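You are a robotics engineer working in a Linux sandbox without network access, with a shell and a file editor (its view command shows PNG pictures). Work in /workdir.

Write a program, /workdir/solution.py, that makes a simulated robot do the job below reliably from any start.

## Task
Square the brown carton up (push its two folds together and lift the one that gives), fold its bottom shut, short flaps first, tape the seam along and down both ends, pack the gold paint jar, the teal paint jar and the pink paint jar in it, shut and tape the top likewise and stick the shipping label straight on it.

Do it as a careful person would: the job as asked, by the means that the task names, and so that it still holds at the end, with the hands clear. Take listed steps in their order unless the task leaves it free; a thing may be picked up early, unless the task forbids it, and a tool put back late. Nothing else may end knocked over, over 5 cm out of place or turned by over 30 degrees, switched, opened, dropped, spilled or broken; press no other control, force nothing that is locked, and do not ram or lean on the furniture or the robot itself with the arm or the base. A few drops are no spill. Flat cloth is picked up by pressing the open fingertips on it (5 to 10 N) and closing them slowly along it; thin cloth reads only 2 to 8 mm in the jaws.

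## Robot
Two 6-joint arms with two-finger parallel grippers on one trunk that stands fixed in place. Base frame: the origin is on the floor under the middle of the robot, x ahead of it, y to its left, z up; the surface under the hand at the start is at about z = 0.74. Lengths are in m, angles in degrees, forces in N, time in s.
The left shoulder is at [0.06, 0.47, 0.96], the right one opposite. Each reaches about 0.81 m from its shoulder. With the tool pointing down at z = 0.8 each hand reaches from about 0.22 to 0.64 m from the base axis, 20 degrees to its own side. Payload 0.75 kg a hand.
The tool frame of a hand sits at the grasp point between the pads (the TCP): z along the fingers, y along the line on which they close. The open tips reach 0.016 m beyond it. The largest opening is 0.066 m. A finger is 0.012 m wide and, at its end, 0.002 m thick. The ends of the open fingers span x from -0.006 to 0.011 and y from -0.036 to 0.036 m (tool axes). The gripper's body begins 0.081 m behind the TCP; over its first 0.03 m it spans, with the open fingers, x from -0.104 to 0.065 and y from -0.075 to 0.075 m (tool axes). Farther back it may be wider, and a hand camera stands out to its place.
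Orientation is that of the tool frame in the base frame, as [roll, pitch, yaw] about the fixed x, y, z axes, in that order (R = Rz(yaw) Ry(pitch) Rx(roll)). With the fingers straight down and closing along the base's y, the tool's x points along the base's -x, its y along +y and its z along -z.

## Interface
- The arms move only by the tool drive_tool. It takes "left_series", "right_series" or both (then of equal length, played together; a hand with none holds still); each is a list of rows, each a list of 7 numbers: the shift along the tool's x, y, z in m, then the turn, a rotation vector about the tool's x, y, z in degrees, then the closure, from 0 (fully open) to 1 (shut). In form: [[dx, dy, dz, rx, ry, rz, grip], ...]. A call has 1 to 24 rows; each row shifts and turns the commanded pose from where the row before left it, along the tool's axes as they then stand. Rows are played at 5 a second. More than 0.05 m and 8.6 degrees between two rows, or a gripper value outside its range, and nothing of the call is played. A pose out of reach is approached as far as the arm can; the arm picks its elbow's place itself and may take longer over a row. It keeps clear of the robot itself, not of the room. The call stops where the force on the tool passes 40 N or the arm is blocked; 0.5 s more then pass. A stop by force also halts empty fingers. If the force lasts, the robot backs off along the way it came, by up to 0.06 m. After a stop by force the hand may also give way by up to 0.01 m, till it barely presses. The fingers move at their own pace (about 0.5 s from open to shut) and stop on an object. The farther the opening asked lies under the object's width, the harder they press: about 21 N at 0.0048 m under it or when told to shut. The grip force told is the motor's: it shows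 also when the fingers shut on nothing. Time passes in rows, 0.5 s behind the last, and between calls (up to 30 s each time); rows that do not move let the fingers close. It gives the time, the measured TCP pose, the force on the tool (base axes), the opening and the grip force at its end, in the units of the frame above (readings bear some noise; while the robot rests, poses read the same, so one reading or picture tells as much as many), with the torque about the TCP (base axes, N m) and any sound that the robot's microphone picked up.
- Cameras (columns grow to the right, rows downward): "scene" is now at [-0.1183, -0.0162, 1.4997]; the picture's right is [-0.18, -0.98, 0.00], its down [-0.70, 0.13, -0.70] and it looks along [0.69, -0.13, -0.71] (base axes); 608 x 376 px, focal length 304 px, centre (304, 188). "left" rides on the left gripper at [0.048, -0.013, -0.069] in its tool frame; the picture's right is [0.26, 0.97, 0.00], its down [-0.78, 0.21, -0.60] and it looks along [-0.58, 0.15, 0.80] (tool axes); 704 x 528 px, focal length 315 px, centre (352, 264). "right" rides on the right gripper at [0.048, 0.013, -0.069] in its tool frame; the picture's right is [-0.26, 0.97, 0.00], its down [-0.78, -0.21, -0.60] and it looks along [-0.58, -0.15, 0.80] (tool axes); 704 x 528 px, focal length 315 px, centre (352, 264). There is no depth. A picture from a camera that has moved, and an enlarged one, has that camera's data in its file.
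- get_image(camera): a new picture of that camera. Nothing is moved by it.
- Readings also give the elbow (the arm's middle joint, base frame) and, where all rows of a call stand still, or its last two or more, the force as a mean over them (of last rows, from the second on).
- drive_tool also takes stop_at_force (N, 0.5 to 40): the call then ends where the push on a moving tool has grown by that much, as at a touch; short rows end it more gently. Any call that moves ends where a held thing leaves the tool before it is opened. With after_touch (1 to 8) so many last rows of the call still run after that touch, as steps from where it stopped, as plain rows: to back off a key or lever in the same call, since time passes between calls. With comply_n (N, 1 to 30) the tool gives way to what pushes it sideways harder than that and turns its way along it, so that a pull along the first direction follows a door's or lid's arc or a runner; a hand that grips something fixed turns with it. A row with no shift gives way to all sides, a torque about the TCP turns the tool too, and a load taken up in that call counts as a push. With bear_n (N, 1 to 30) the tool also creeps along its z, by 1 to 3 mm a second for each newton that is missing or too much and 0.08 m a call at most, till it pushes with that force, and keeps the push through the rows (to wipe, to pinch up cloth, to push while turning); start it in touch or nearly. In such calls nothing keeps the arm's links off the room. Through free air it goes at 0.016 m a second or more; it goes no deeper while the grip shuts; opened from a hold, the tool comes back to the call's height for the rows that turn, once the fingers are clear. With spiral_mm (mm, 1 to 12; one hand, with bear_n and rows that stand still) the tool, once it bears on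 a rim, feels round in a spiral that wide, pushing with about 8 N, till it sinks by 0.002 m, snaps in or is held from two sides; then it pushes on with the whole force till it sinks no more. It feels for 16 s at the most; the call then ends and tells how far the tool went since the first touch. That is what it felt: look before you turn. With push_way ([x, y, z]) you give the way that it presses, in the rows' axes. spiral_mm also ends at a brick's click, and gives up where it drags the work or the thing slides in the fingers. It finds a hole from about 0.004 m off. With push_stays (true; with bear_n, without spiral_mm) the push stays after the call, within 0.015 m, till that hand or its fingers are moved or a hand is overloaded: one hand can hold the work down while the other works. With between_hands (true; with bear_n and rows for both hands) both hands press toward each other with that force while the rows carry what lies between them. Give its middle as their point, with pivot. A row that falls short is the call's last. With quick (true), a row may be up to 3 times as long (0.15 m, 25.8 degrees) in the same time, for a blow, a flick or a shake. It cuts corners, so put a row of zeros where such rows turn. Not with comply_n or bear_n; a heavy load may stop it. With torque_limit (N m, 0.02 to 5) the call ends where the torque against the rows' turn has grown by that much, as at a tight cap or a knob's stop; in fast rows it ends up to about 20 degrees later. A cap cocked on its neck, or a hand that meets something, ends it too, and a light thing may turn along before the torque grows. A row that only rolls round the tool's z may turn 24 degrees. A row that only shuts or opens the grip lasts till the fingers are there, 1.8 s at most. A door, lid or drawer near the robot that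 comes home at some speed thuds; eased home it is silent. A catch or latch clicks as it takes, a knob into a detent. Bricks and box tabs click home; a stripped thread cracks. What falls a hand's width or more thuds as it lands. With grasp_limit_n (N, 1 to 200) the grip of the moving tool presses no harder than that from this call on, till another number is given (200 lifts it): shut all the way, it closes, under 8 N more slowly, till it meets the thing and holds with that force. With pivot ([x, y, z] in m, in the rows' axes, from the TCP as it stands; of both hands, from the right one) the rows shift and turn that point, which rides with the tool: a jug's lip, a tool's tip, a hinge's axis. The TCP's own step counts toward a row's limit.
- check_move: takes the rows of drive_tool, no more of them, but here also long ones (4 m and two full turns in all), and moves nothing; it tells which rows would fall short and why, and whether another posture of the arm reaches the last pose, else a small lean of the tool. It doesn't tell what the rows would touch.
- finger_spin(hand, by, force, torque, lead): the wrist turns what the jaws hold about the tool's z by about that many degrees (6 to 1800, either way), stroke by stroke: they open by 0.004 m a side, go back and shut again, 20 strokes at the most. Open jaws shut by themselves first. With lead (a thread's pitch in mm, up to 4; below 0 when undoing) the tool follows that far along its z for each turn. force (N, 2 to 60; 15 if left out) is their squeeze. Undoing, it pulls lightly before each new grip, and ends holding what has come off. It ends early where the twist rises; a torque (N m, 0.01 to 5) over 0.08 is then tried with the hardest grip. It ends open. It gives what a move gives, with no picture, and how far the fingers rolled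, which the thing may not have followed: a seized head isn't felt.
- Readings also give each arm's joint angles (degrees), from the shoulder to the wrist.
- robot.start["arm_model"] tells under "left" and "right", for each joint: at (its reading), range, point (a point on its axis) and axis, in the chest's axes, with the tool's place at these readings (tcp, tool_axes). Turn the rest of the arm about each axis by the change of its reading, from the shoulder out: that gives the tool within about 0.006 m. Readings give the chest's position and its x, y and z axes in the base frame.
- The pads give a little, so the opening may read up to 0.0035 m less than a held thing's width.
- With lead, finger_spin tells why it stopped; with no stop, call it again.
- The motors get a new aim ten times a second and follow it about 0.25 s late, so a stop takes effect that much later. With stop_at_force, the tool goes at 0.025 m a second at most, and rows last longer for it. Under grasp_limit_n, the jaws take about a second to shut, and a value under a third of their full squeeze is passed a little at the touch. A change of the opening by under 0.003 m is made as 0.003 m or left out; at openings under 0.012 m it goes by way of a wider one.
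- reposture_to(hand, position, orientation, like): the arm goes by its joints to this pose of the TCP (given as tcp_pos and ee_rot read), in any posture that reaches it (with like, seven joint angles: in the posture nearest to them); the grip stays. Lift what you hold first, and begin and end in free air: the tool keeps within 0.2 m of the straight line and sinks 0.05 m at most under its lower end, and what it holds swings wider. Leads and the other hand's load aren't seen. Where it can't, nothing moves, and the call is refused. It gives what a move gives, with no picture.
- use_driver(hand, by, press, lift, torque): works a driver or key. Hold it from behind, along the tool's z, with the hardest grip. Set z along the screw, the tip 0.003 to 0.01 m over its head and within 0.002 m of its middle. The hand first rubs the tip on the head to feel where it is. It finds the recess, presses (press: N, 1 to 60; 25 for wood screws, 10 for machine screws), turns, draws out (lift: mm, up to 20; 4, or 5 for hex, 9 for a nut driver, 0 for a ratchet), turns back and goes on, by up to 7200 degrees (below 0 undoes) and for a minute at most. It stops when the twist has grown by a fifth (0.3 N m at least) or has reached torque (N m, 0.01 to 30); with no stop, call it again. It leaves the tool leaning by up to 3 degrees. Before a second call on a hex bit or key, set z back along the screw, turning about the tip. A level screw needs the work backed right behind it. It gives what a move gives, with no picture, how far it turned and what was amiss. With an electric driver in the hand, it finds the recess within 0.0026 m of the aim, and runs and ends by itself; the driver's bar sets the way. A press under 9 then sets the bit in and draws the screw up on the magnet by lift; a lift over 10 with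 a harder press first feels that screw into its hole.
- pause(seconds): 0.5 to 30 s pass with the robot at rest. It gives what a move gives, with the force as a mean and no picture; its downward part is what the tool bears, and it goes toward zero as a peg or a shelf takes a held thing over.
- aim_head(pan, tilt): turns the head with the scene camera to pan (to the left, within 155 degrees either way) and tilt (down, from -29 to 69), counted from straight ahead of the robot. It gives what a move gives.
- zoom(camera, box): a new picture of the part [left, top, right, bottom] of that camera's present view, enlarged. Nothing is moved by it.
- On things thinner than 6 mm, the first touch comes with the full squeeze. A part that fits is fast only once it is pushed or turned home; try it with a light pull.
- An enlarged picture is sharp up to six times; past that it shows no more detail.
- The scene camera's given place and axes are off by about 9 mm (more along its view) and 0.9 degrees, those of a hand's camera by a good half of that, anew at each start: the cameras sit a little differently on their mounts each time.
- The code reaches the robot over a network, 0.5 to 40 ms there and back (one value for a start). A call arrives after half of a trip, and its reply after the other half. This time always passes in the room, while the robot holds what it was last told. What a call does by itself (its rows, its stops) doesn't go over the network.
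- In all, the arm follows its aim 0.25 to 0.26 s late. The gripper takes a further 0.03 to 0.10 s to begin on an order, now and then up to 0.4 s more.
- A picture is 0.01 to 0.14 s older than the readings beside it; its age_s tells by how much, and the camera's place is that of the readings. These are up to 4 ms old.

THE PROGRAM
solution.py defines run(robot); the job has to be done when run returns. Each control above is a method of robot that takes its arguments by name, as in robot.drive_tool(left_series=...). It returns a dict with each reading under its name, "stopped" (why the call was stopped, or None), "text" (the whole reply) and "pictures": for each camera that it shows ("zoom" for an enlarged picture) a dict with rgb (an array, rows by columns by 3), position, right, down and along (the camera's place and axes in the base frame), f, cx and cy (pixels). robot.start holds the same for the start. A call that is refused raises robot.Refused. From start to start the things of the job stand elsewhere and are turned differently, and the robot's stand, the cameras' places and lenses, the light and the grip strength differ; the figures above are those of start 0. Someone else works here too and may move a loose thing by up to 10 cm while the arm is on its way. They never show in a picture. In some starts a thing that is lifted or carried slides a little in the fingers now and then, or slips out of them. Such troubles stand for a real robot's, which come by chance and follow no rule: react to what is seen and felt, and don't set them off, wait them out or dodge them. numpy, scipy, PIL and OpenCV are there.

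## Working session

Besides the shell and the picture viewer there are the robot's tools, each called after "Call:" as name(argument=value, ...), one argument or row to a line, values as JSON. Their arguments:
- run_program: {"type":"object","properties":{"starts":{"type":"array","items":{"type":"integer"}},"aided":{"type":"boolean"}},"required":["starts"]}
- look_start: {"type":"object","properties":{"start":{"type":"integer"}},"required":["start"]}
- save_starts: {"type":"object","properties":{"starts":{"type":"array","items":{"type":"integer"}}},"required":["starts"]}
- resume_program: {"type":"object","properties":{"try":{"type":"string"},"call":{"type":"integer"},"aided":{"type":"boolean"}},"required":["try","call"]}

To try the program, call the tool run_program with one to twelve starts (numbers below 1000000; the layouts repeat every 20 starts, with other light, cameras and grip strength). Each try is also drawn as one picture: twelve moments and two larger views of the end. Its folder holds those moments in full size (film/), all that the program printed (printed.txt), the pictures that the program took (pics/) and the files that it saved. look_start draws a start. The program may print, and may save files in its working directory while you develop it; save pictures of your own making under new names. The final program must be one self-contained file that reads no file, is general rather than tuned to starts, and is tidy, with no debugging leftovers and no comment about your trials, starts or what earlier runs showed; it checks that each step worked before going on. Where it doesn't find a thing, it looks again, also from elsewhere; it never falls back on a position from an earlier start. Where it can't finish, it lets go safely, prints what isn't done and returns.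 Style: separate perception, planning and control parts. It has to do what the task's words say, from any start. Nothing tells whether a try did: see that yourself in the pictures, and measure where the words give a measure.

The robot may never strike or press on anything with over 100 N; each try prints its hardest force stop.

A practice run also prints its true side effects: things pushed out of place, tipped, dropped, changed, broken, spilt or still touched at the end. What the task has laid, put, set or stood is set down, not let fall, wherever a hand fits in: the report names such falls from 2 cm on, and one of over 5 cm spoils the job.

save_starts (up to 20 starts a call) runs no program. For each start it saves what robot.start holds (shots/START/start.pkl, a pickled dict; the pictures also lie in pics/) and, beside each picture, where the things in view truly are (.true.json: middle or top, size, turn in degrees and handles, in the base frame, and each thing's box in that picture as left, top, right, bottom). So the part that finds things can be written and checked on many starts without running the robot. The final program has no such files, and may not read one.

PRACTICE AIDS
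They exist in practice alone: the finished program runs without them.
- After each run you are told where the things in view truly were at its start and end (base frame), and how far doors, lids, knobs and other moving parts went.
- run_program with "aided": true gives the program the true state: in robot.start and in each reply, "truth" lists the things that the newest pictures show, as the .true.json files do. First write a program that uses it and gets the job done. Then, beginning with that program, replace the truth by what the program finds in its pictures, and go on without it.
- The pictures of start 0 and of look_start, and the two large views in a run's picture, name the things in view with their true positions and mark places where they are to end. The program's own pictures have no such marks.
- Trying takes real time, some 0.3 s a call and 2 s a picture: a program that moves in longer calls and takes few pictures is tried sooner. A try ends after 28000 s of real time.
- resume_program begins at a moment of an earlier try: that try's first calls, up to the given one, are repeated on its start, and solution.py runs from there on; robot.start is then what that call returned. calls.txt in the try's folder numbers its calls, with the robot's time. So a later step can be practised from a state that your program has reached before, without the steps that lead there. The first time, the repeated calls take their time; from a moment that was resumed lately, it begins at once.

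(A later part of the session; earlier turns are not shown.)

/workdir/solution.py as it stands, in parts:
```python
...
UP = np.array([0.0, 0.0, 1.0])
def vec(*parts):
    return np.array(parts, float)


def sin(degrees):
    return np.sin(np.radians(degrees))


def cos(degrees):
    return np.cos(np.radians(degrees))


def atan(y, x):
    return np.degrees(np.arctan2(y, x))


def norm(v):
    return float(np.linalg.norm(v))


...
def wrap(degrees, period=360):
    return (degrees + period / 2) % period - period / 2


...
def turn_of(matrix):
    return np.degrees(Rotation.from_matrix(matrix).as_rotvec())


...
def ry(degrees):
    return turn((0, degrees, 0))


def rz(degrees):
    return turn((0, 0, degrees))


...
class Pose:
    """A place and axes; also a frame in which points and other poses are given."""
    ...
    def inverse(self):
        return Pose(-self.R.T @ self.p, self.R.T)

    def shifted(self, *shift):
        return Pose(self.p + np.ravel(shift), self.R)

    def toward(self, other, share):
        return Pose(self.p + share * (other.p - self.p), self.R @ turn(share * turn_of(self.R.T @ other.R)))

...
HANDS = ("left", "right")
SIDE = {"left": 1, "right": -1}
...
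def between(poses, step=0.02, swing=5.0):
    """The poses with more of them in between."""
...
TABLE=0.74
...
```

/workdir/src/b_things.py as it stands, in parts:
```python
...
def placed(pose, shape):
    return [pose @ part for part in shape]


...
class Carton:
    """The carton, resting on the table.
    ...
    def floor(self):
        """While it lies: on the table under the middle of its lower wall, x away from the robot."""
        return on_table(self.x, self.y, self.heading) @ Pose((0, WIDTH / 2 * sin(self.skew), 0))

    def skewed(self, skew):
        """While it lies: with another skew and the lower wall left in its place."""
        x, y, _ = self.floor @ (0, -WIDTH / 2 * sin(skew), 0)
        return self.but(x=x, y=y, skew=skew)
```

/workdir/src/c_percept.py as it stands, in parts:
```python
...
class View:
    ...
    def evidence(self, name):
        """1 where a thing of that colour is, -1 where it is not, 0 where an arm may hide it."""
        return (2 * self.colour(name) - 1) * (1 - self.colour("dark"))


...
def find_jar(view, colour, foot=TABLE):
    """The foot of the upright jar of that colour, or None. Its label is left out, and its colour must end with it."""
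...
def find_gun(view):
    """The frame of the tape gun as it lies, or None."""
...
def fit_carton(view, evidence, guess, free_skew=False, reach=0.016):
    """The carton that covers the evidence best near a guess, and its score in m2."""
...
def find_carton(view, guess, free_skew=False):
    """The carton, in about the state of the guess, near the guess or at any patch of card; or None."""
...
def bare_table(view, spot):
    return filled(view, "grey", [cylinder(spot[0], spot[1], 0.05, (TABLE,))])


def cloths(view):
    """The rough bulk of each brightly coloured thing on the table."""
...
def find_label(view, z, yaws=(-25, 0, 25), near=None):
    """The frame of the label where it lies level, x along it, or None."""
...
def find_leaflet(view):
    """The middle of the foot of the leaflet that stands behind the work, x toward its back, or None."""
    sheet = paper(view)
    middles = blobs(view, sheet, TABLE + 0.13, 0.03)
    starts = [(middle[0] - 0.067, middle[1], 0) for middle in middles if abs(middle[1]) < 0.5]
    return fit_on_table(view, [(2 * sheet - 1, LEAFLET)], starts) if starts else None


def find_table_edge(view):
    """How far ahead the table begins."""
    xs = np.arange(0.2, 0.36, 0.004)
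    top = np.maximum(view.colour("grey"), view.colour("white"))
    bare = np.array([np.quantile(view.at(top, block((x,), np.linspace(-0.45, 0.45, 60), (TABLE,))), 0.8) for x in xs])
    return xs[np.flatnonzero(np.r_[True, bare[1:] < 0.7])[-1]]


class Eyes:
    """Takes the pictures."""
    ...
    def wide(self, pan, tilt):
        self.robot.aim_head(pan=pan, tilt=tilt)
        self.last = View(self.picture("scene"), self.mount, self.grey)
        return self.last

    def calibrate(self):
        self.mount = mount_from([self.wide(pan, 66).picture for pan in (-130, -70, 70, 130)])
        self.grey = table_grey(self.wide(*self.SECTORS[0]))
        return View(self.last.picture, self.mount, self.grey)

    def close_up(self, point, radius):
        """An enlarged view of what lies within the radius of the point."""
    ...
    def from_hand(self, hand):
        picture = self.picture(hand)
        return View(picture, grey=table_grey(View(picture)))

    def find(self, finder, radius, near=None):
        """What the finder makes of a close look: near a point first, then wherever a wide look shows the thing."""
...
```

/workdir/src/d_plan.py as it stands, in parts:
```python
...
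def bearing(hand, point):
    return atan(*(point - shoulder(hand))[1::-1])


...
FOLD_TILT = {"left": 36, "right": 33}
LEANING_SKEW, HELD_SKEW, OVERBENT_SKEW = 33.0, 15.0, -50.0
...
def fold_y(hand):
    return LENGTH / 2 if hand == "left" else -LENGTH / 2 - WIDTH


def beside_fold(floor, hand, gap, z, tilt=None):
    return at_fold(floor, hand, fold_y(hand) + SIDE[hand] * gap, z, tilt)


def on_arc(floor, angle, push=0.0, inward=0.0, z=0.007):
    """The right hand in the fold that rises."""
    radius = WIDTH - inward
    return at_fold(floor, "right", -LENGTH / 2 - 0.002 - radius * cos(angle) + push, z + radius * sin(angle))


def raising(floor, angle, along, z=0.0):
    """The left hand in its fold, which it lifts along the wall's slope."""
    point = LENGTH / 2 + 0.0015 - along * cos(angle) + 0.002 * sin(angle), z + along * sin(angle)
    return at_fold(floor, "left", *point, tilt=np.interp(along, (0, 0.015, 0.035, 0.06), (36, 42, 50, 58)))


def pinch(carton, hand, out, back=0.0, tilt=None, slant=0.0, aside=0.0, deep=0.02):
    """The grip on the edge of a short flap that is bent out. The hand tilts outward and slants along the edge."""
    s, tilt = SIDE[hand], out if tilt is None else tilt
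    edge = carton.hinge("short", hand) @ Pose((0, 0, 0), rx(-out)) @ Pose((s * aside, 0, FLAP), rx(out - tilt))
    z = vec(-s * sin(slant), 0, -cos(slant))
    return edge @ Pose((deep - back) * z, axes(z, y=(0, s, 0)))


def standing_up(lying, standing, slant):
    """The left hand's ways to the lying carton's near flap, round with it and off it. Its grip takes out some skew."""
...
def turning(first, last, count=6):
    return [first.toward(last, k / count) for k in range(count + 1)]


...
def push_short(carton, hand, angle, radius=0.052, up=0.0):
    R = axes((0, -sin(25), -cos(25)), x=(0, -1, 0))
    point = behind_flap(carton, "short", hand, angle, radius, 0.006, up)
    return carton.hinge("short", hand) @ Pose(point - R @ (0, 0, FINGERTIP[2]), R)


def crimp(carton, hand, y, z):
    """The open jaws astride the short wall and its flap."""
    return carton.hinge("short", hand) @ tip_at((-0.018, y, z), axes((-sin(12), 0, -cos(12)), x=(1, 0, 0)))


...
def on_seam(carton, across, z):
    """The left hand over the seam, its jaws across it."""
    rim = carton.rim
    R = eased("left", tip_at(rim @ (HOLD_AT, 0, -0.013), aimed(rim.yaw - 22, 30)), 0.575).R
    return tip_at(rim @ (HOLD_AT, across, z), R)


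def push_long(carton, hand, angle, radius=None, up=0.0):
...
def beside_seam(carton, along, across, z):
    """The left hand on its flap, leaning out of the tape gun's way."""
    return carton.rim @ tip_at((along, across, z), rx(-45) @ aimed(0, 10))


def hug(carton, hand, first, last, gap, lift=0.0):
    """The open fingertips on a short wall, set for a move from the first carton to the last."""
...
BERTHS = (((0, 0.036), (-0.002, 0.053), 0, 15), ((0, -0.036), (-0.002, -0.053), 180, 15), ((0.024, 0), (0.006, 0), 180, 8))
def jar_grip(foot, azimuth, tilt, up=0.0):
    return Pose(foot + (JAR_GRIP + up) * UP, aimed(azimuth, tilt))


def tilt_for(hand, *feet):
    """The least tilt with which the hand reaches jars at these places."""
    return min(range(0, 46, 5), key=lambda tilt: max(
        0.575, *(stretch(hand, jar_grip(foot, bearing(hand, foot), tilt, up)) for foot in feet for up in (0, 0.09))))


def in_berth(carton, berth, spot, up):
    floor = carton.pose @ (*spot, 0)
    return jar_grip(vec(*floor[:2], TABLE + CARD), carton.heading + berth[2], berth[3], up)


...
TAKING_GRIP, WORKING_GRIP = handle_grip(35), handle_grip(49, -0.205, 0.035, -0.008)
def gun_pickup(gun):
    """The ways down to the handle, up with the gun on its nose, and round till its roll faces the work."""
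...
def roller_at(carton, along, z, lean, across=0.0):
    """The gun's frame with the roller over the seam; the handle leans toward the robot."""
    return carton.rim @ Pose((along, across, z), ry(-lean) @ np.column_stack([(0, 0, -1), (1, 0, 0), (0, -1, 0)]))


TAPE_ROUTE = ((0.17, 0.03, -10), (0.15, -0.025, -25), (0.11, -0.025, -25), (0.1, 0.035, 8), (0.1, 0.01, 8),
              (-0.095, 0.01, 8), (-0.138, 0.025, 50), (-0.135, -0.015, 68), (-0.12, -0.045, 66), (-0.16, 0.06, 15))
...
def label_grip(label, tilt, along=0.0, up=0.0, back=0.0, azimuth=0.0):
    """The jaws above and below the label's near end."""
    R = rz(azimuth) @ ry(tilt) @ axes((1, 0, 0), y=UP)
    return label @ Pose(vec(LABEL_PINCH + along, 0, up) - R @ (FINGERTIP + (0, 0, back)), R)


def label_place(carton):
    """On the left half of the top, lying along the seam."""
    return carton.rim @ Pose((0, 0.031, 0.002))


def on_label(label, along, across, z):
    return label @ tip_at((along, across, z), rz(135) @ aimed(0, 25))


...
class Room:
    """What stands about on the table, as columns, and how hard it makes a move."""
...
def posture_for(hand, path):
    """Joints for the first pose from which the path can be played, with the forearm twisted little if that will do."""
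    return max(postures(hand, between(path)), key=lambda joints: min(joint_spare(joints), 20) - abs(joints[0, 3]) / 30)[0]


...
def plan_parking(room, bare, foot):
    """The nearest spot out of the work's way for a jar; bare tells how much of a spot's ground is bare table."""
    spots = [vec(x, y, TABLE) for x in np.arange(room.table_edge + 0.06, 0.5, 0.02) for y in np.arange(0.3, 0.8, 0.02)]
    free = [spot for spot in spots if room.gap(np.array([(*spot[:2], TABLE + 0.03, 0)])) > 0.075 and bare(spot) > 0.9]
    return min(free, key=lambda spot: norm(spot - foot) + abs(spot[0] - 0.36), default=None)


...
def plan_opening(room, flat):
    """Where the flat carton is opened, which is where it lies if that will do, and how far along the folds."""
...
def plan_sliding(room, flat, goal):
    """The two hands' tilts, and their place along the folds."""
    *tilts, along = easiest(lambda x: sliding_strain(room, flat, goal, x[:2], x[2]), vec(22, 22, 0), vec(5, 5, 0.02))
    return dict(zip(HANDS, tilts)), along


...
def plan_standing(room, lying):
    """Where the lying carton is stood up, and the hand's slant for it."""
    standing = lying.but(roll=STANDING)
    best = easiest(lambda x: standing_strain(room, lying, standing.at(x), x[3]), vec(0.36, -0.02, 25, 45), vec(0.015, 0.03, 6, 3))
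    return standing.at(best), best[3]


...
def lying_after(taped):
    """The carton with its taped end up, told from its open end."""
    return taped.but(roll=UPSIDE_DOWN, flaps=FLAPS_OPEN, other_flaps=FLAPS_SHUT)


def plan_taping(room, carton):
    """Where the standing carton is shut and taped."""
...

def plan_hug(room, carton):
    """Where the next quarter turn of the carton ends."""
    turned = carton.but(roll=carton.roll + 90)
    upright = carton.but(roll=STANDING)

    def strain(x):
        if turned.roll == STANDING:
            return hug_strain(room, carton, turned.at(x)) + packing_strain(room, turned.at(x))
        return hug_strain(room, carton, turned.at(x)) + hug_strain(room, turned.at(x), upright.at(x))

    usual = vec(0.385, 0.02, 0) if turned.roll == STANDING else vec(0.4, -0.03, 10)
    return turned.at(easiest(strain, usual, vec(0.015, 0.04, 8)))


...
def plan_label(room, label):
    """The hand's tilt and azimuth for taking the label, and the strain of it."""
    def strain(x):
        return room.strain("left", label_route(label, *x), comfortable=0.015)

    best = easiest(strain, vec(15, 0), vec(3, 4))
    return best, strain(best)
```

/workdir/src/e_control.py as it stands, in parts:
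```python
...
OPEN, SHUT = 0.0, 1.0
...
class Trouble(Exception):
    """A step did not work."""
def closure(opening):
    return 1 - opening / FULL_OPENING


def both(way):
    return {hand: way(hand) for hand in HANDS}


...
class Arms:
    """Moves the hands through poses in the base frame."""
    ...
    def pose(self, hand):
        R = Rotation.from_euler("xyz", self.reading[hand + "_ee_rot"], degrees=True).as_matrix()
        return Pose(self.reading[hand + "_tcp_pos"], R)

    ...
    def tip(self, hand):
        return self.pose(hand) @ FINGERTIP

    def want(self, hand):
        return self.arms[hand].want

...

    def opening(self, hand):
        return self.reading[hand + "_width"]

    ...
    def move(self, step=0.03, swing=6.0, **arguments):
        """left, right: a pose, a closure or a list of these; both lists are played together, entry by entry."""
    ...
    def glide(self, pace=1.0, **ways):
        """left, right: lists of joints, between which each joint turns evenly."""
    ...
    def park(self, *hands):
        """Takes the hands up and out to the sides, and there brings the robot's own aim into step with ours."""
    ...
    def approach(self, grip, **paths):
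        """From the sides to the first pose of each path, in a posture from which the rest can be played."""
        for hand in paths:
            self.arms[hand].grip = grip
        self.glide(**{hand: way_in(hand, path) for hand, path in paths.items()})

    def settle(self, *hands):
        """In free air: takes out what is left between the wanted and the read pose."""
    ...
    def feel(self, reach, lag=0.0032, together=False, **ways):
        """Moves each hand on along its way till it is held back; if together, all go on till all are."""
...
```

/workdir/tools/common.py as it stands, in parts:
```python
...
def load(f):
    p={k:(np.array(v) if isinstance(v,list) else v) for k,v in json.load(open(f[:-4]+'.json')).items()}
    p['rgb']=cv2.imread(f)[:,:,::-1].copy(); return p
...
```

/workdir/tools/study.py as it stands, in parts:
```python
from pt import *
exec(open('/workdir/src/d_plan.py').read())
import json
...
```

```bash
cd /workdir; cat > src/f_job.py <<'E'
# =====================================================================================================
# The job
# =====================================================================================================

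ATTEMPTS = 3


def seen(thing, name):
    if thing is None:
        raise Trouble(f"the {name} is not to be seen")
    return thing


def require(condition, complaint):
    if not condition:
        raise Trouble(complaint)


class Job:
    """Each step begins and ends with the arms parked, looks before it acts and checks what came of it."""

    def __init__(self, robot):
        self.arms, self.eyes = Arms(robot), Eyes(robot)
        self.carton = Carton(0.35, -0.1, roll=LYING, skew=FLAT_SKEW)
        self.jars, self.packed = {}, []
        self.gun = self.gun_home = self.label = self.overview = None
        self.furniture, self.table_edge, self.along = [], 0.0, 0.0

    def steps(self):
        return [("look over the table", self.survey),
                *((f"move the {colour} jar aside", self.clear_jar, colour) for colour in JARS),
                ("slide the flat carton within reach", self.slide_flat),
                ("open the carton", self.open_carton),
                ("stand the carton up", self.stand_up),
                ("square the carton", self.set_square),
                ("fold the bottom's short flaps", self.fold_shorts),
                ("shut and tape the bottom", self.shut_and_tape),
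                ("tip the carton on its side", self.tip_over),
                ("tip the carton on its bottom", self.tip_over),
                *((f"pack the {colour} jar", self.pack_jar, colour) for colour in JARS),
                ("set the carton for taping", self.set_square),
                ("fold the top's short flaps", self.fold_shorts),
                ("shut and tape the top", self.shut_and_tape),
                ("stick the label on", self.stick_label)]

    # ----- looking ------------------------------------------------------------------------------------

    def room(self, *more):
        jars = [part for colour, jar in self.jars.items() if colour not in self.packed for part in placed(jar, JAR)]
        shape = self.furniture + placed(self.label, FEEDER) + placed(self.gun, GUN) + jars + list(more)
        return Room(shape, self.table_edge)

    def see_carton(self, free_skew=False):
        found = self.eyes.find(lambda view: find_carton(view, self.carton, free_skew), 0.27, self.carton.p)
        self.carton = seen(found, "carton")
        return self.carton

    def carton_stayed(self):
        """With the hands over it."""
        view = self.eyes.close_up(self.carton.p, 0.27)
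        now, _ = fit_carton(view, view.evidence("brown"), self.carton)
        require(norm(now.p - self.carton.p) < 0.015 and abs(now.heading - self.carton.heading) < 6, "the carton was moved")

    def see_jar(self, colour):
        near = self.jars[colour].p if colour in self.jars else None
        self.jars[colour] = seen(self.eyes.find(lambda view: find_jar(view, colour), 0.16, near), f"{colour} jar")
        return self.jars[colour].p

    def see_gun(self):
        self.gun = seen(self.eyes.find(find_gun, 0.25, self.gun and self.gun.p), "tape gun")
        return self.gun

    def see_label(self):
        found = self.eyes.find(lambda view: find_label(view, FEEDER_TOP), 0.14, self.label and self.label.p)
        self.label = seen(found, "label")
        return self.label

    def survey(self):
        self.arms.park()
        ahead = self.eyes.calibrate()
        self.overview = self.eyes.wide(30, 55)
        self.table_edge = find_table_edge(ahead)
        leaflet = find_leaflet(ahead)
        self.furniture = cloths(self.overview) + (placed(leaflet, LEAFLET_BULK) if leaflet else [])
        for colour in JARS:
            if (jar := find_jar(ahead, colour)) is not None:
                self.jars[colour] = jar
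        self.label, self.gun = find_label(ahead, FEEDER_TOP), find_gun(ahead)
        self.see_label()
        self.gun_home = self.see_gun()

    # ----- the jars -----------------------------------------------------------------------------------

    def take_jar(self, colour, grip, later):
        """Takes the jar by its lid; grip gives the hand's pose at a height above it."""
        self.arms.approach(OPEN, left=[grip(0.1), grip(0), *later])
        self.arms.move(left=grip(0.04))
        self.arms.settle("left")
        jar = find_jar(self.eyes.from_hand("left"), colour)
        require(jar is not None and norm(jar.p - self.jars[colour].p) < 0.03, "the jar was moved")
        self.arms.move(left=[grip(0), SHUT, SHUT], step=0.015)
        self.holds_jar()

    def holds_jar(self):
        require(abs(self.arms.opening("left") - 0.045) < 0.007, "the jar is not in the hand")

    def clear_jar(self, colour):
        foot = self.see_jar(colour)
        if foot[1] > 0.3:
            return
        spot = seen(plan_parking(self.room(), lambda point: bare_table(self.overview, point), foot), "free place for a jar")
        tilt = tilt_for("left", foot, spot)

        def grip(place, up):
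            return jar_grip(place, bearing("left", place), tilt, up)

        self.take_jar(colour, lambda up: grip(foot, up), [grip(spot, 0)])
        self.arms.move(left=[grip(foot, 0.085), grip(spot, 0.085), grip(spot, 0.02)])
        self.holds_jar()
        self.jars[colour] = Pose(spot)
        self.arms.move(left=[grip(spot, -0.003), OPEN, OPEN, grip(spot, 0.05)], step=0.01)
        self.arms.park("left")

    def pack_jar(self, colour):
        carton, foot, berth = self.see_carton(), self.see_jar(colour), BERTHS[len(self.packed)]
        entry, end = berth[:2]
        azimuth = plan_jar_azimuth(self.room(), carton, berth, foot)

        def grip(up):
            return jar_grip(foot, azimuth, berth[3], up)

        way = [grip(0.19), in_berth(carton, berth, entry, 0.19)]
        self.take_jar(colour, grip, way)
        self.arms.move(left=way)
        self.arms.settle("left")
        self.holds_jar()
        self.carton_stayed()
        self.arms.move(left=in_berth(carton, berth, entry, 0.035), step=0.02)
        self.arms.move(left=[in_berth(carton, berth, spot, 0.011) for spot in (entry, end)], step=0.006)
        self.arms.move(left=[in_berth(carton, berth, end, -0.002), closure(0.058)], step=0.004)
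        self.arms.move(left=[in_berth(carton, berth, spot, up) for spot, up in ((end, 0.036), (entry, 0.056), (entry, 0.16))],
                       step=0.015)
        self.packed.append(colour)
        self.arms.park("left")

    # ----- squaring the carton up ---------------------------------------------------------------------

    def clamp_folds(self, floor, tilts):
        """Puts the shut fingers against both folds. Gives, for each hand, the carton's floor as that hand feels it."""
        arms = self.arms

        def beside(z, floors):
            return both(lambda hand: beside_fold(floors[hand], hand, 0.018, z[hand] if isinstance(z, dict) else z, tilts[hand]))

        floors = both(lambda hand: floor)
        arms.approach(SHUT, **both(lambda hand: [beside(z, floors)[hand] for z in (0.07, 0)]))
        self.carton_stayed()
        arms.move(**beside(0.022, floors))
        arms.settle(*HANDS)
        arms.move(**beside(0.012, floors))
        arms.feel(0.035, left=-UP, right=-UP)
        floors = both(lambda hand: floor.shifted(0, 0, arms.tip(hand)[2] - TABLE))
        arms.move(**beside({"left": 0.0005, "right": 0.0065}, floors), step=0.005)
        arms.feel(0.04, together=True, **both(lambda hand: -SIDE[hand] * floor.R[:, 1]))
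        return both(lambda hand: floors[hand] @ Pose(
            (0, (floor.inverse() @ arms.tip(hand))[1] - fold_y(hand) - SIDE[hand] * 0.0013, 0)))

    def slide_flat(self):
        flat, room = self.see_carton(), self.room()
        goal, self.along = plan_opening(room, flat)
        if goal is flat:
            return
        tilts, along = plan_sliding(room, flat, goal)
        self.clamp_folds(flat.floor @ Pose((along, 0, 0)), tilts)
        held = both(lambda hand: flat.floor.inverse() @ self.arms.want(hand).shifted(0, 0, 0.001))
        self.carton = goal
        self.arms.move(**both(lambda hand: [step.floor @ held[hand] for step in turning(flat, goal)]), step=0.012, swing=3)
        self.arms.move(**both(lambda hand: [goal.floor @ held[hand].shifted(0, SIDE[hand] * 0.02, up) for up in (0, 0.04)]))
        self.arms.park()

    def prise(self, floor, height, force):
        """Pushes the right fold at that height and lifts it. Gives the height and the push with which it gave, or None."""
        arms, z, push = self.arms, height, 0.01

        def span():
            return norm(arms.tip("left") - arms.tip("right"))

        for _ in range(4):
            arms.move(right=[on_arc(floor, 0, y, z=z + up) for y, up in ((-0.012, 0.004), (-0.012, 0), (0.006, 0))], step=0.005)
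            miss = (floor.inverse() @ arms.tip("right"))[2] - height
            if abs(miss) < 0.0005:
                break
            z -= 0.7 * miss
        while True:
            arms.move(right=on_arc(floor, 0, push, z=z + 0.015), step=0.004)
            missing = force + arms.force("right") @ floor.R[:, 1]
            if missing < 2 or push > 0.04:
                break
            push += np.clip(missing / 2000, 0.002, 0.006)
        flat = span()
        arms.move(right=[on_arc(floor, 14, push - 0.001, z=z), on_arc(floor, 23, push - 0.006, z=z)], step=0.008)
        if flat - span() > 0.003:
            return z, push
        arms.move(right=[on_arc(floor, 14, push - 0.006, z=z), on_arc(floor, 4, 0.004, z=z)], step=0.008)
        return None

    def open_carton(self):
        arms, flat = self.arms, self.see_carton()
        floors = self.clamp_folds(flat.floor @ Pose((self.along, 0, 0)), FOLD_TILT)
        arms.move(left=beside_fold(floors["left"], "left", 0, -0.0005))
        tries = (self.prise(floors["right"], height, force) for height, force in
                 ((0.007, 22), (0.0083, 22), (0.0058, 22), (0.0075, 28), (0.009, 28), (0.006, 28)))
        z, push = seen(next(filter(None, tries), None), "fold that gives")

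        def right(*points):
            return [on_arc(floors["right"], *point, z=z) for point in points]

        def left(*points):
            return [raising(floors["left"], *point) for point in points]

        arms.move(right=right((32, push / 2), (45, 0.007), (58, 0.005, 0.002), (66, 0.003, 0.003), (80, 0.002, 0.003)), step=0.008)
        arms.move(left=left((80, 0.015), (80, 0.035), (80, 0.06)), step=0.006)
        arms.move(left=left((92, 0.06), (104, 0.06), (115, 0.06), (104, 0.045), (92, 0.02), (80, 0)),
                  right=right(*((angle, 0.002, 0.004) for angle in (92, 104, 115, 104, 92, 80))), step=0.008)
        arms.move(right=right((66, 0.002, 0.003), (58, 0, 0.002), (50, -0.004), (50, -0.03)), step=0.008)
        arms.move(left=beside_fold(floors["left"], "left", 0.025, 0.02))
        arms.park()
        self.carton = flat.skewed(LEANING_SKEW)
        require(abs(self.see_carton(free_skew=True).skew) < 50, "the carton fell flat again")

    def stand_up(self):
        arms, lying = self.arms, self.see_carton(free_skew=True)
        standing, slant = plan_standing(self.room(), lying)
        way_to, way_round, way_off = standing_up(lying, standing, slant)
        arms.approach(OPEN, left=way_to + way_round)
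        arms.move(left=way_to[1])
        arms.settle("left")
        self.carton_stayed()
        arms.move(left=[way_to[2], SHUT, SHUT], step=0.01)
        arms.move(left=way_round, step=0.012, swing=5)
        arms.move(left=[OPEN, OPEN, *way_off], step=0.012)
        arms.park("left")
        self.carton = standing
        self.see_carton(free_skew=True)

    def set_square(self):
        """Holds the standing carton by its short flaps, bends out what skew it has and carries it to where it is taped."""
        arms, is_tube = self.arms, self.carton.other_flaps == FLAPS_OPEN
        carton = self.see_carton(free_skew=is_tube)
        goal = plan_taping(self.room(), carton.but(skew=0.0))
        way = turning(carton, goal, 4)
        if abs(carton.skew) > 4:
            overbent = carton.but(skew=OVERBENT_SKEW)
            way = turning(carton, overbent) + turning(overbent, carton.but(skew=0.0), 4) + turning(carton.but(skew=0.0), goal, 4)

        def held(hand):
            return [pinch(step, hand, 10).shifted(0, 0, 0.004) for step in way] + [pinch(goal, hand, 3)]

        arms.approach(OPEN, **both(lambda hand: [pinch(carton, hand, 2, 0.06, 10), *held(hand)]))
        arms.move(**both(lambda hand: pinch(carton, hand, 2, 0.045, 10)))
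        arms.settle(*HANDS)
        self.carton_stayed()
        arms.move(**both(lambda hand: [pinch(carton, hand, 2, 0, 10), SHUT, SHUT]), step=0.01)
        arms.move(**both(held), step=0.012, swing=4)
        arms.move(**both(lambda hand: [OPEN, OPEN, pinch(goal, hand, 3, 0.06, 12)]), step=0.012)
        arms.park()
        self.carton = goal
        require(abs(self.see_carton(free_skew=is_tube).skew) < 5, "the carton is not square")

    def tip_over(self):
        """A quarter turn between the open fingertips."""
        arms, first = self.arms, self.see_carton()
        last = plan_hug(self.room(), first)

        def at(carton, gaps, lift=0.0):
            return both(lambda hand: hug(carton, hand, first, last, gaps[hand] if isinstance(gaps, dict) else gaps, lift))

        arms.approach(OPEN, **both(lambda hand: [at(first, 0.04, 0.08)[hand], *(at(step, 0)[hand] for step in turning(first, last))]))
        arms.move(**at(first, 0.04))
        arms.move(**at(first, 0.018))
        arms.settle(*HANDS)
        self.carton_stayed()
        inward = both(lambda hand: SIDE[hand] * first.pose.R[:, 0])
        arms.feel(0.04, together=True, **inward)
        gaps = both(lambda hand: (at(first, 0)[hand].p - arms.pose(hand).p) @ inward[hand] - 0.008)
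        way = [at(first, gaps)] + [at(step, gaps, 0.022) for step in turning(first, last)] + [at(last, gaps, 0.006)]
        arms.move(**both(lambda hand: [step[hand] for step in way]), step=0.012, swing=5)
        arms.move(**at(last, 0.04, 0.006), step=0.008)
        arms.move(**at(last, 0.05, 0.1))
        arms.park()
        self.carton = last
        self.see_carton()

    # ----- shutting and taping ------------------------------------------------------------------------

    def fold_shorts(self):
        """Pushes both short flaps in, then breaks their creases by pinching each against its wall."""
        arms, carton = self.arms, self.see_carton()
        arms.approach(closure(0.05), **both(lambda hand: [push_short(carton, hand, -30, 0.07, 0.04), push_short(carton, hand, 95)]))
        arms.move(**both(lambda hand: push_short(carton, hand, -25, 0.06)))
        arms.settle(*HANDS)
        self.carton_stayed()
        arms.move(**both(lambda hand: [push_short(carton, hand, angle) for angle in (-5, 15, 30, 45, 60, 75, 90, 97, 80, 60, 40)]
                         + [push_short(carton, hand, 20, 0.06, 0.05)]), step=0.008)
        arms.park()
        self.carton = carton.but(flaps=(55, 0))
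        carton = self.see_carton()

        def astride(*points):
            return both(lambda hand: [crimp(carton, hand, *point) if isinstance(point, tuple) else point for point in points])

        arms.approach(OPEN, **astride((-0.014, 0.075), (0, -0.025)))
        arms.move(**astride((-0.014, 0.055)))
        arms.settle(*HANDS)
        arms.move(**astride((-0.016, -0.025), closure(0.04), (-0.008, -0.025), closure(0.025), (-0.004, -0.025), SHUT, SHUT), step=0.008)
        pinched = all(0.004 < arms.opening(hand) < 0.011 for hand in HANDS)
        arms.move(**astride(closure(0.03), (-0.01, -0.025), OPEN, (-0.016, -0.025), (-0.016, 0.09)), step=0.008)
        arms.park()
        self.carton = carton.but(flaps=SHORTS_IN)
        require(pinched, "a short flap was not pinched")

    def fold_longs(self, carton):
        """Both hands fold the long flaps down; the left one then holds both, its jaws astride the seam."""
        arms = self.arms

        def left(angle):
            return push_long(carton, "left", angle).shifted(carton.rim.R @ (0, -0.008 * cos(angle), -0.005 * sin(angle)))

        arms.approach(SHUT, **both(lambda hand: [push_long(carton, hand, -30, 0.07, 0.03), push_long(carton, hand, 90)]))
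        arms.move(**both(lambda hand: push_long(carton, hand, -24, 0.055)))
        arms.settle(*HANDS)
        self.carton_stayed()
        angles = range(0, 91, 15)
        arms.move(left=[*map(left, angles), push_long(carton, "left", 90, up=-0.008)],
                  right=[*(push_long(carton, "right", angle) for angle in angles), push_long(carton, "right", 90, up=-0.012)],
                  step=0.006)
        arms.move(left=[closure(0.02), on_seam(carton, 0.018, -0.004), closure(0.04), on_seam(carton, 0.008, -0.004),
                        closure(0.05), on_seam(carton, 0, -0.004), on_seam(carton, 0, -0.013)], step=0.006)
        arms.move(right=[push_long(carton, "right", *point) for point in ((90, None, 0.01), (30, 0.07, 0.03), (0, 0.1, 0.06))])
        arms.park("right")

    def take_gun(self):
        arms = self.arms
        down, rise, spin = gun_pickup(self.see_gun())
        arms.approach(OPEN, right=[down[0].shifted(0, 0, 0.04), *down, *rise])
        arms.move(right=down[0].toward(down[1], 0.15))
        arms.settle("right")
        arms.move(right=[down[1], SHUT, SHUT], step=0.015)
        arms.move(right=rise, step=0.015)
        arms.move(right=spin, step=0.025, swing=7)
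        self.holds_gun()

    def holds_gun(self):
        require(0.017 < self.arms.opening("right") < 0.028, "the tape gun is not in the hand")

    def return_gun(self):
        arms = self.arms
        down, rise, spin = gun_pickup(self.gun_home)
        way = spin[::-1] + [rise[-1], down[1].shifted(0, 0, 0.07)]
        arms.glide(right=[posture_for("right", way + [down[1]])])
        arms.move(right=way[1:], step=0.025, swing=7)
        arms.move(right=down[1].shifted(0, 0, 0.002), step=0.008)
        arms.move(right=[OPEN, OPEN, down[0], down[0].shifted(0, 0, 0.05)], step=0.015)
        self.gun = self.gun_home

    def lay_tape(self, carton):
        arms = self.arms

        def roll(*points, step=0.005):
            """Tells whether the tape was heard to come off the roll."""
            heard = len(arms.sounds)
            arms.move(right=[roller_at(carton, *point) @ WORKING_GRIP for point in points], step=step, swing=3)
            return "rip" in arms.sounds[heard:]

        arms.glide(right=[posture_for("right", [roller_at(carton, *point) @ WORKING_GRIP for point in TAPE_ROUTE])])
        arms.settle("right")
        roll((0.15, -0.025, -25), step=0.02)
        along = next((u for u in (0.125, 0.116, 0.11, 0.104, 0.098, 0.092, 0.086) if roll((u, -0.025, -25))), None)
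        require(along is not None, "the tape did not stick to the far wall")
        roll((along, 0.008, -25))
        roll((0.125, 0.01, -25), (0.125, 0.035, -20), (0.112, 0.035, -5), (0.108, 0.035, 8), step=0.01)
        roll((0.106, 0.025, 8), (0.106, -0.004, 8), (0.045, -0.004, 8))
        arms.move(left=[arms.want("left").shifted(0, 0, 0.03), SHUT, beside_seam(carton, -0.04, 0.08, 0.04),
                        beside_seam(carton, 0, 0.08, 0.025)], step=0.015)
        roll((-0.03, -0.004, 8))
        arms.move(left=[beside_seam(carton, 0, 0.05, z) for z in (0.02, -0.01)], step=0.006)
        roll((-0.095, -0.004, 8))
        roll((-0.1, 0.025, 8), (-0.12, 0.028, 25), (-0.138, 0.025, 50), (-0.135, 0.015, 68), (-0.125, -0.004, 68), step=0.008)
        presses = [(u, z, lean, (lean - 70) * 0.002) for u, z, lean in
                   ((-0.105, 0, 70), (-0.095, 0.006, 72), (-0.085, 0.012, 74), (-0.075, 0.018, 76), (-0.068, 0.022, 77))]
        press = next(filter(roll, presses), presses[-1])
        roll((press[0], press[1] - 0.02, *press[2:]))
        roll((-0.13, 0, 68), (-0.15, 0.04, 40), (-0.16, 0.06, 15), step=0.01)
        roll((-0.1, 0.1, 0), (0.06, 0.12, -10), step=0.02)
        arms.move(left=beside_seam(carton, 0, 0.06, 0.03))

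    def shut_and_tape(self):
        carton = self.see_carton()
        self.fold_longs(carton)
        self.carton = carton = carton.but(flaps=FLAPS_SHUT)
        self.take_gun()
        self.lay_tape(carton)
        self.arms.park("left")
        self.return_gun()
        self.arms.park("right")
        carton = self.see_carton()
        if carton.other_flaps == FLAPS_OPEN:
            self.carton = lying_after(carton)

    # ----- the label ----------------------------------------------------------------------------------

    def stick_label(self):
        arms, carton, label = self.arms, self.see_carton(), self.see_label()
        (tilt, azimuth), _ = plan_label(Room(self.furniture + [carton.shape.reshape(-1, 3)], self.table_edge), label)
        place = label_place(carton)

        def grip(frame, lean=tilt, **offsets):
            return label_grip(frame, lean, azimuth=azimuth, **offsets)

        arms.approach(closure(0.035), left=[grip(label, back=0.06, up=0.05), grip(label), grip(label, along=-0.11, up=0.05)])
        arms.move(left=grip(label, back=0.04))
        arms.settle("left")
        arms.move(left=[grip(label), SHUT, SHUT], step=0.008)
        arms.move(left=[grip(label, along=-back, up=up) for back, up in
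                        ((0, 0.008), (0.01, 0.015), (0.03, 0.02), (0.06, 0.03), (0.11, 0.05))], step=0.005)
        laying = [grip(place, 20 - 80 * up, along=along, up=up) for along, up in
                  ((0.015, 0.09), (0.014, 0.06), (0.012, 0.05), (0.008, 0.04), (0.004, 0.028), (0.001, 0.015), (0, 0.005))]
        arms.move(left=arms.want("left").shifted(0, 0, 0.06))
        arms.glide(left=[posture_for("left", laying)])
        arms.settle("left")
        arms.move(left=laying[1:], step=0.005)
        arms.approach(SHUT, right=[on_label(place, 0.035, 0, 0.05)])
        arms.move(right=on_label(place, 0.035, 0, 0.015))
        arms.move(right=on_label(place, 0.035, 0, -0.006), step=0.005)
        arms.move(left=[closure(0.012), grip(place, 20, along=-0.012, up=0.008), grip(place, 20, along=-0.04, up=0.012)], step=0.005)
        arms.move(left=grip(place, 20, along=-0.08, up=0.05))
        arms.park("left")
        for spot in ((0, 0), (-0.04, 0)):
            arms.move(right=[arms.want("right").shifted(0, 0, 0.02), on_label(place, *spot, 0.014), on_label(place, *spot, -0.006)], step=0.008)
        arms.move(right=arms.want("right").shifted(0, 0, 0.04))
        arms.park("right")

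    # ----- the whole ----------------------------------------------------------------------------------

    def let_go(self):
        self.arms.move(left=[OPEN, OPEN], right=[OPEN, OPEN])
        self.arms.move(**both(lambda hand: self.arms.want(hand) @ Pose((0, 0, -0.04))))
        self.arms.park()

    def attempt(self, name, step, *arguments):
        for _ in range(ATTEMPTS):
            try:
                step(*arguments)
                return True
            except Trouble as trouble:
                print(f"Trying to {name}: {trouble}.")
                self.let_go()
        return False


def run(robot):
    job = Job(robot)
    steps = job.steps()
    while steps and job.attempt(*steps[0]):
        del steps[0]
    print("Not done: " + ", ".join(name for name, *_ in steps) + "." if steps else "The carton is packed, taped and labelled.")
E
cat > src/z_dev.py <<'E'

# ---------------- development harness (not part of the final program) ----------------
import pickle, os, sys, time, traceback, dataclasses
np.set_printoptions(precision=4, suppress=True, linewidth=250)
_LOG = open('log.txt', 'w')
def log(*a): print(*a, file=_LOG, flush=True)
def mm(v): return '[' + ' '.join(str(int(round(x * 1000))) for x in np.ravel(v)) + ']'
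def ii(v): return '[' + ' '.join(str(int(round(x))) for x in np.ravel(v)) + ']'
def true_carton(T, top=False):
    """pose in the program's convention, skew, flap angles"""
    T = {n[13:]: t for n, t in T.items() if n.startswith('brown carton') and 'inside' not in n}
    if len(T) < 4: return None
    th = [t['now'] if n != 'back wall' else 180 - t['now'] for n, t in T.items() if n.endswith('wall')]; th = th[0] if th else 90
    s = .15 * vec(-cos(th), sin(th), 0); n = vec(sin(th), cos(th), 0); h = .00175
    mid = {'front': -s / 2 - (0, h, 0), 'back': s / 2 + (0, h, 0), 'left': vec(.11, 0, 0) + h * n, 'right': vec(-.11, 0, 0) - h * n}; a = []; b = []
    for name, t in T.items():
        w = name.split()
        if not w: a.append(mid['front']); b.append(t['centre'])
        elif w[-1] == 'wall': a.append(mid[w[0]]); b.append(t['centre'])
        elif w[-1] == 'flap': a.append(mid[w[0]] + vec(0, 0, (.048 if w[0] in ('front', 'back') else .044) * (1 if w[1] == 'top' else -1))); b.append(t['pivot'])
    a, b = np.array(a), np.array(b); R = Rotation.align_vectors(b - b.mean(0), a - a.mean(0))[0].as_matrix()
    K = Pose(b.mean(0) - R @ a.mean(0), R @ np.diag((-1, -1, 1) if top else (-1, 1, -1)))
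    return K, (th - 90 if top else 90 - th), {''.join(w[0] for w in n.split()): t['now'] for n, t in T.items() if n.endswith('flap')}
def heading_roll(K):
    heading = atan(K.R[1, 0], K.R[0, 0]) + 90; z = rz(-heading) @ K.R[:, 2]
    return wrap(heading), wrap(atan(z[0], z[2]) + 90) - 90, np.degrees(np.arcsin(K.R[2, 0]))
class Spy:
    def __init__(s, robot):
        s._r = robot; s.start = robot.start; s.Refused = robot.Refused; s.n = 0; s.T = {}; s.fresh = {}; s.job = None; s.hist = {}; s.upd(robot.start); s.last = ''
    def upd(s, r):
        if r.get('truth'): s.fresh = {t['name']: t for t in r['truth']}; s.T.update(s.fresh); s.hist[s.n] = s.fresh
    def top(s): return s.job.carton.other_flaps != FLAPS_OPEN
    def carton(s):
        t = true_carton(s.fresh, s.top())
        if not t: return ''
        K, skew, fl = t
        return f"C{mm(K.p)} hrt{ii(heading_roll(K))} sk{skew:.0f} " + ' '.join(f'{k}={v:.0f}' for k, v in sorted(fl.items()) if abs(v) > 2.5)
    def where(s):
        f = sys._getframe(2); out = []
        while f:
            if isinstance(f.f_locals.get('self'), Job) and f.f_code.co_name not in ('attempt', '<lambda>', '<genexpr>'): out.append(f'{f.f_code.co_name}:{f.f_lineno}')
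            f = f.f_back
        return out[0] if out else ''
    def __getattr__(s, name):
        def f(**kw):
            try: r = getattr(s._r, name)(**kw)
            except s.Refused as e: s.n += 1; log(f'#{s.n} !! REFUSED', name, e); raise
            s.n += 1; s.upd(r); line = f"#{s.n} {s.where()}"
            if name == 'drive_tool':
                for h in HANDS:
                    if h + '_series' in kw:
                        p = np.array(r[h + '_tcp_pos']); w = s.job.arms.want(h); R = Rotation.from_euler('xyz', r[h + '_ee_rot'], degrees=True).as_matrix(); rot = turn_of(R @ w.R.T)
                        line += f" |{h[0]} p{mm(p)} e{mm(p - w.p)}" + (f" r{ii(rot)}" if norm(rot) > 2.5 else '') + f" F{ii(r[h + '_ft_force'])} w{r[h + '_width'] * 1000:.1f}"
                c = s.carton()
                log(line, '|| ' + c if c != s.last else '', s.extra()); s.last = c
            elif name in ('zoom', 'get_image'): log(line, name, kw.get('camera'))
            extra = [l for l in r['text'].split('\n') if 'heard' in l or 'out of reach' in l or 'would meet' in l]
            if r.get('stopped') or extra: log(f'#{s.n} !!', r.get('stopped') or '', ' '.join(extra)[:260])
            return r
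        return f
    def roller(s):
        g = s.fresh.get('red tape gun')
        if not g or g['centre'][2] < .8 or not g.get('handles'): return None
        Gm = s.job.arms.pose('right') @ WORKING_GRIP.inverse(); I = Gm.inverse(); a, b = I @ g['centre'], I @ g['handles'][0]; e = a - b
        R = ry(atan(-e[2], e[0])) @ rz(atan(e[1], norm(e[::2])) - 10); return Gm @ Pose((a + b) / 2 - R @ (-.188, .042, 0), R)
    def extra(s):
        return ''
def encode(o):
    if isinstance(o, Pose): return ('@Pose', o.p, o.R)
    if isinstance(o, Carton): return ('@Carton', dataclasses.astuple(o))
    if isinstance(o, (View, Arm, Arms, Eyes)): return ('@' + type(o).__name__, encode({k: (None if k == 'hsv' else v) for k, v in vars(o).items() if k not in ('robot', 'reading')}))
    if isinstance(o, dict): return {k: encode(v) for k, v in o.items()}
    if isinstance(o, list): return [encode(v) for v in o]
    return o
def decode(o):
    if isinstance(o, tuple) and o and isinstance(o[0], str) and o[0][0] == '@':
        if o[0] == '@Pose': return Pose(*o[1:])
        if o[0] == '@Carton': return Carton(*o[1])
        x = object.__new__(globals()[o[0][1:]]); vars(x).update(decode(o[1])); return x
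    if isinstance(o, dict): return {k: decode(v) for k, v in o.items()}
    if isinstance(o, list): return [decode(v) for v in o]
    return o
def spied(name, after):
    old = getattr(Job, name)
    def new(job, *a, **k):
        r = old(job, *a, **k); after(job, job.arms.robot, r, *a); return r
    setattr(Job, name, new)
def _carton(job, spy, r, *a):
    t = true_carton(spy.fresh, spy.top()); c = job.carton
    log('>> saw carton', mm((c.x, c.y)), f'h{c.heading:.1f} roll{c.roll:.0f} sk{c.skew:.1f}', *(('ERR', mm(c.p - t[0].p), f'h{wrap(c.heading - heading_roll(t[0])[0]):.1f} sk{c.skew - t[1]:.1f}', '||', spy.carton()) if t else ()))
def _jar(job, spy, r, colour):
    t = spy.fresh.get(colour + ' paint jar'); log('>> saw', colour, mm(r[:2]), *(('ERR', mm((r - t['centre'])[:2]), 'tilt', t['tilt']) if t else ()))
def _gun(job, spy, r):
    t = spy.fresh.get('red tape gun'); G = t and Pose(t['centre'], rz(t['yaw'])) @ Pose((.1415, -.0505, 0))
    log('>> saw gun', mm(r.p[:2]), f'{r.yaw:.0f}', *(('ERR at grip', mm(G.inverse() @ (r @ TAKING_GRIP.p) - TAKING_GRIP.p), f'{r.yaw - G.yaw:.1f}') if t else ()))
def _label(job, spy, r):
    t = spy.fresh.get('shipping label'); log('>> saw label', mm(r.p[:2]), f'{r.yaw:.0f}', *(('ERR', mm(r.p - t['centre']), f"{wrap(r.yaw - t['yaw'] - 90, 180):.1f}") if t else ()))
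for _n, _f in (('see_carton', _carton), ('see_jar', _jar), ('see_gun', _gun), ('see_label', _label)): spied(_n, _f)
def run(robot):
    spy = Spy(robot); job = spy.job = Job(spy); first = 0; t0 = time.time()
    if RESUME:
        d = pickle.load(open(RESUME, 'rb')); vars(job).update(decode(d['job'])); spy.n = d['n']; first = d['index']; spy.T = {**d['T'], **spy.T}
        job.arms.robot = job.eyes.robot = spy; job.arms.reading = robot.start
    steps = job.steps()
    global print
    print = lambda *a, **k: __builtins__['print'](*a, **k) if k else (log('>> SAYS', *a), sys.stdout.write(' '.join(map(str, a)) + '\n'))
    try:
        for index in range(first, min(len(steps), STOP + 1)):
            pickle.dump(dict(job=encode(vars(job)), n=spy.n, index=index, T=spy.T), open(f'st_{index}.pkl', 'wb'))
            log(f'=== {index} {steps[index][0]} (after call {spy.n}, t={job.arms.reading["time_s"]}, real {time.time() - t0:.0f})')
            if not job.attempt(*steps[index]): log('=== GAVE UP'); break
        else: log('=== END', spy.n, job.arms.reading['time_s'], round(time.time() - t0))
    except Exception: log('=== CRASH', traceback.format_exc()); sys.stdout.write(traceback.format_exc()[-600:])
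    pickle.dump(spy.hist, open('truth.pkl', 'wb'))
    if BLIND_END: robot.aim_head(pan=0, tilt=-29); robot.get_image(camera='scene')
E
cat > tools/b.sh <<'E'
#!/bin/bash
# b.sh STOP [RESUME run-dir index] : development build ; b.sh final : the clean program
cd /workdir
for f in a_geom b_things c_percept d_plan e_control f_job; do cat src/$f.py; [ $f != f_job ] && echo && echo; done > solution.py
if [ "$1" != final ]; then
  R=None; [ -n "$2" ] && R="'/workdir/$(ls -d runs/$2* | head -1)/st_$3.pkl'" && grep "^=== $3 " $(ls -d runs/$2* | head -1)/log.txt
  echo "STOP, RESUME, BLIND_END = ${1:-99}, $R, ${BLIND:-True}; ATTEMPTS = ${ATT:-3}" >> solution.py; cat src/z_dev.py >> solution.py; [ -f dev/patch.py ] && cat dev/patch.py >> solution.py
fi
python3 -m py_compile solution.py
E
python3 - <<'E'
import re
p='/workdir/src/e_control.py'; s=open(p).read()
s=s.replace('''    def opening(self, hand):''','''    def force(self, hand):
        return vec(*self.reading[hand + "_ft_force"])

    def opening(self, hand):''')
open(p,'w').write(s)
p='/workdir/src/d_plan.py'; s=open(p).read()
s=s.replace('''def plan_hug(room, carton):''','''def plan_jar_azimuth(room, carton, berth, foot):
    """The hand's azimuth at the jar, from which it gets to the berth within its joints' range."""
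    def strain(azimuth):
        way = [jar_grip(foot, azimuth, berth[3], up) for up in (0, 0.19)] + [in_berth(carton, berth, berth[0], 0.19)]
        return room.strain("left", between(way, 0.1, 30)) + 0.05 * (wrap(azimuth - carton.heading - berth[2]) / 180) ** 2

    return min(range(-180, 180, 15), key=strain)


def plan_hug(room, carton):''')
open(p,'w').write(s)
E
ATT=1 tools/b.sh 7; cat tools/dry.py | cut -c1-200
```

```text
"""dry.py [state.pkl]: runs solution.py on a kinematic stub (static truth); prints low joint rooms"""
import sys,os,pickle,runpy,numpy as np
from scipy.spatial.transform import Rotation as Ro
os.makedirs('/tmp/dry',exist_ok=True); os.chdir('/tmp/dry')
S=runpy.run_path('/workdir/solution.py'); Pose=S['Pose']; wrap=S['wrap']; JR=S['JOINT_RANGE']
def near(h,P,j0):
    j=S['joints_for'](h,S['within_reach'](h,P))
    return min((j0+wrap(o-j0) for o in (j,S['flip_wrist'](j))),key=lambda o:np.linalg.norm(o-j0))
class Fake:
    class Refused(Exception): pass
    def __init__(s,st):
        s.T=list(st['T'].values()); s.P={h:Pose(*st['arms'][h]['want']) for h in S['HANDS']}; s.g={h:st['arms'][h]['grip'] for h in s.P}; s.n=0
        s.j={h:np.array(st['j'][h]) if 'j' in st else S['posture_for'](h,s.P[h]) for h in s.P}
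        s.view=dict(st['view'],rgb=np.zeros((376,608,3),np.uint8)); s.start=s.r()
    def r(s):
        o=dict(time_s=0,stopped=None,text='',truth=s.T,pictures={k:s.view for k in('scene','left','right','zoom')})
        for h,P in s.P.items(): o.update({h+'_joint angles':list(np.insert(s.j[h],2,0)),h+'_tcp_pos':list(P.p),h+'_ee_rot':list(Ro.from_matrix(P.R).as_euler('xyz',degrees=True)),h+'_ft_force':[0,0,0],
        return o
    def __getattr__(s,name):
        def f(**k):
            s.n+=1
            if name=='drive_tool':
                for h in s.P:
                    room=180; far=0
                    for r in k.get(h+'_series',[]):
                        s.P[h]=s.P[h]@Pose(r[:3],S['turn'](r[3:6])); s.g[h]=r[6]; s.j[h]=near(h,s.P[h],s.j[h])
                        room=min(room,np.minimum(s.j[h]-JR[:,0],JR[:,1]-s.j[h]).min()); far=max(far,S['norm'](S['within_reach'](h,s.P[h]).p-s.P[h].p))
                    if room<10 or far>0 or s.j[h][2]<30: print('call',s.n,h,'room',round(room),'far',round(far,3),np.round(s.P[h].p,3),np.round(s.j[h]))
            if name=='reposture_to':
                s.P[k['hand']]=Pose(k['position'],Ro.from_euler('xyz',k['orientation'],degrees=True).as_matrix()); s.j[k['hand']]=np.delete(k['like'],2)
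            return s.r()
        return f
import re
st=sys.argv[1] if len(sys.argv)>1 else re.findall(r"Dev\(robot,'([^']+)'",open('/workdir/solution.py').read())[-1]
R=Fake(pickle.load(open(st,'rb'))); S['run'](R); print('dry ok',R.n,'calls')
```

Call:
run_program(
  starts=[10],
  aided=true,
)

```text
start 10: the program ran to its end; ended at 236 s after 132 calls; force stops 0; side effects: none; picture: runs/087_start10/film.png
truly, at the start (base frame, m): brown carton middle [0.402, 0.021, 0.742], turned -88.0 degrees; gold paint jar middle [0.402, 0.213, 0.772], turned -104.0 degrees; brown carton inside top [0.36, 0.02, 0.818], turned -88.0 degrees; teal paint jar middle [0.441, 0.288, 0.772], turned -21.0 degrees; pink paint jar middle [0.544, 0.166, 0.772], turned 41.0 degrees; shipping label middle [0.601, 0.278, 0.815], turned -87.0 degrees; brown carton back bottom flap middle [0.32, -0.131, 0.751], turned to 0.0 degrees (shut 90.0, open 0.0); brown carton back wall middle [0.406, -0.129, 0.751], turned to 178.0 degrees (shut 90.0, open 0.0); brown carton front bottom flap middle [0.316, 0.019, 0.742], turned to 0.0 degrees (shut 90.0, open 0.0); brown carton left bottom flap middle [0.319, 0.054, 0.748], turned to 0.0 degrees (shut 90.0, open 0.0); brown carton left wall middle [0.401, 0.056, 0.748], turned to 2.0 degrees (shut 90.0, open 0.0); brown carton back top flap middle [0.492, -0.127, 0.751], turned to 0.0 degrees (shut 90.0, open 0.0); brown carton front top flap middle [0.488, 0.023, 0.742], turned to 0.0 degrees (shut 90.0, open 0.0); brown carton left top flap middle [0.484, 0.058, 0.748], turned to 0.0 degrees (shut 90.0, open 0.0); purple t-shirt middle [0.449, 0.453, 0.761], its own corners (two of the hem, then the upper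 outer ends) [[0.406, 0.445, 0.745], [0.392, 0.472, 0.742], [0.435, 0.408, 0.741], [0.392, 0.527, 0.741]], the middle of its top edge [0.488, 0.442, 0.746], 27% lying open; label feeder middle [0.627, 0.279, 0.777], turned -87.0 degrees
truly, at the end (base frame, m): brown carton middle [0.33, -0.159, 0.863], turned -31.0 degrees; brown carton inside top [0.369, -0.093, 0.906], turned -31.0 degrees; pink paint jar middle [0.453, 0.638, 0.772], turned 98.0 degrees; shipping label middle [0.601, 0.278, 0.815], turned -87.0 degrees
truly, parts that move: brown carton back bottom flap turns from 90 (shut) to 0 (open) degrees: 0 at the start, -0.4 to 0.5 on the way, 0.2 at the end; brown carton back wall turns from 90 (shut) to 0 (open) degrees: 178 at the start, 65.8 to 178 on the way, 98.3 at the end; brown carton front bottom flap turns from 90 (shut) to 0 (open) degrees: 0 at the start, 0 to 0.1 on the way, 0.1 at the end; brown carton left bottom flap turns from 90 (shut) to 0 (open) degrees: 0 at the start, -8.3 to 3.4 on the way, -0.9 at the end; brown carton left wall turns from 90 (shut) to 0 (open) degrees: 2 at the start, 2 to 114.2 on the way, 81.7 at the end; brown carton back top flap turns from 90 (shut) to 0 (open) degrees: 0 at the start, -1.2 to 0 on the way, -0.2 at the end; brown carton front top flap turns from 90 (shut) to 0 (open) degrees: 0 at the start, 0 to 28.2 on the way, 9.4 at the end; brown carton left top flap turns from 90 (shut) to 0 (open) degrees: 0 at the start, -16.8 to 0 on the way, -3.6 at the end
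Trying to square the carton: the carton is not square.
```

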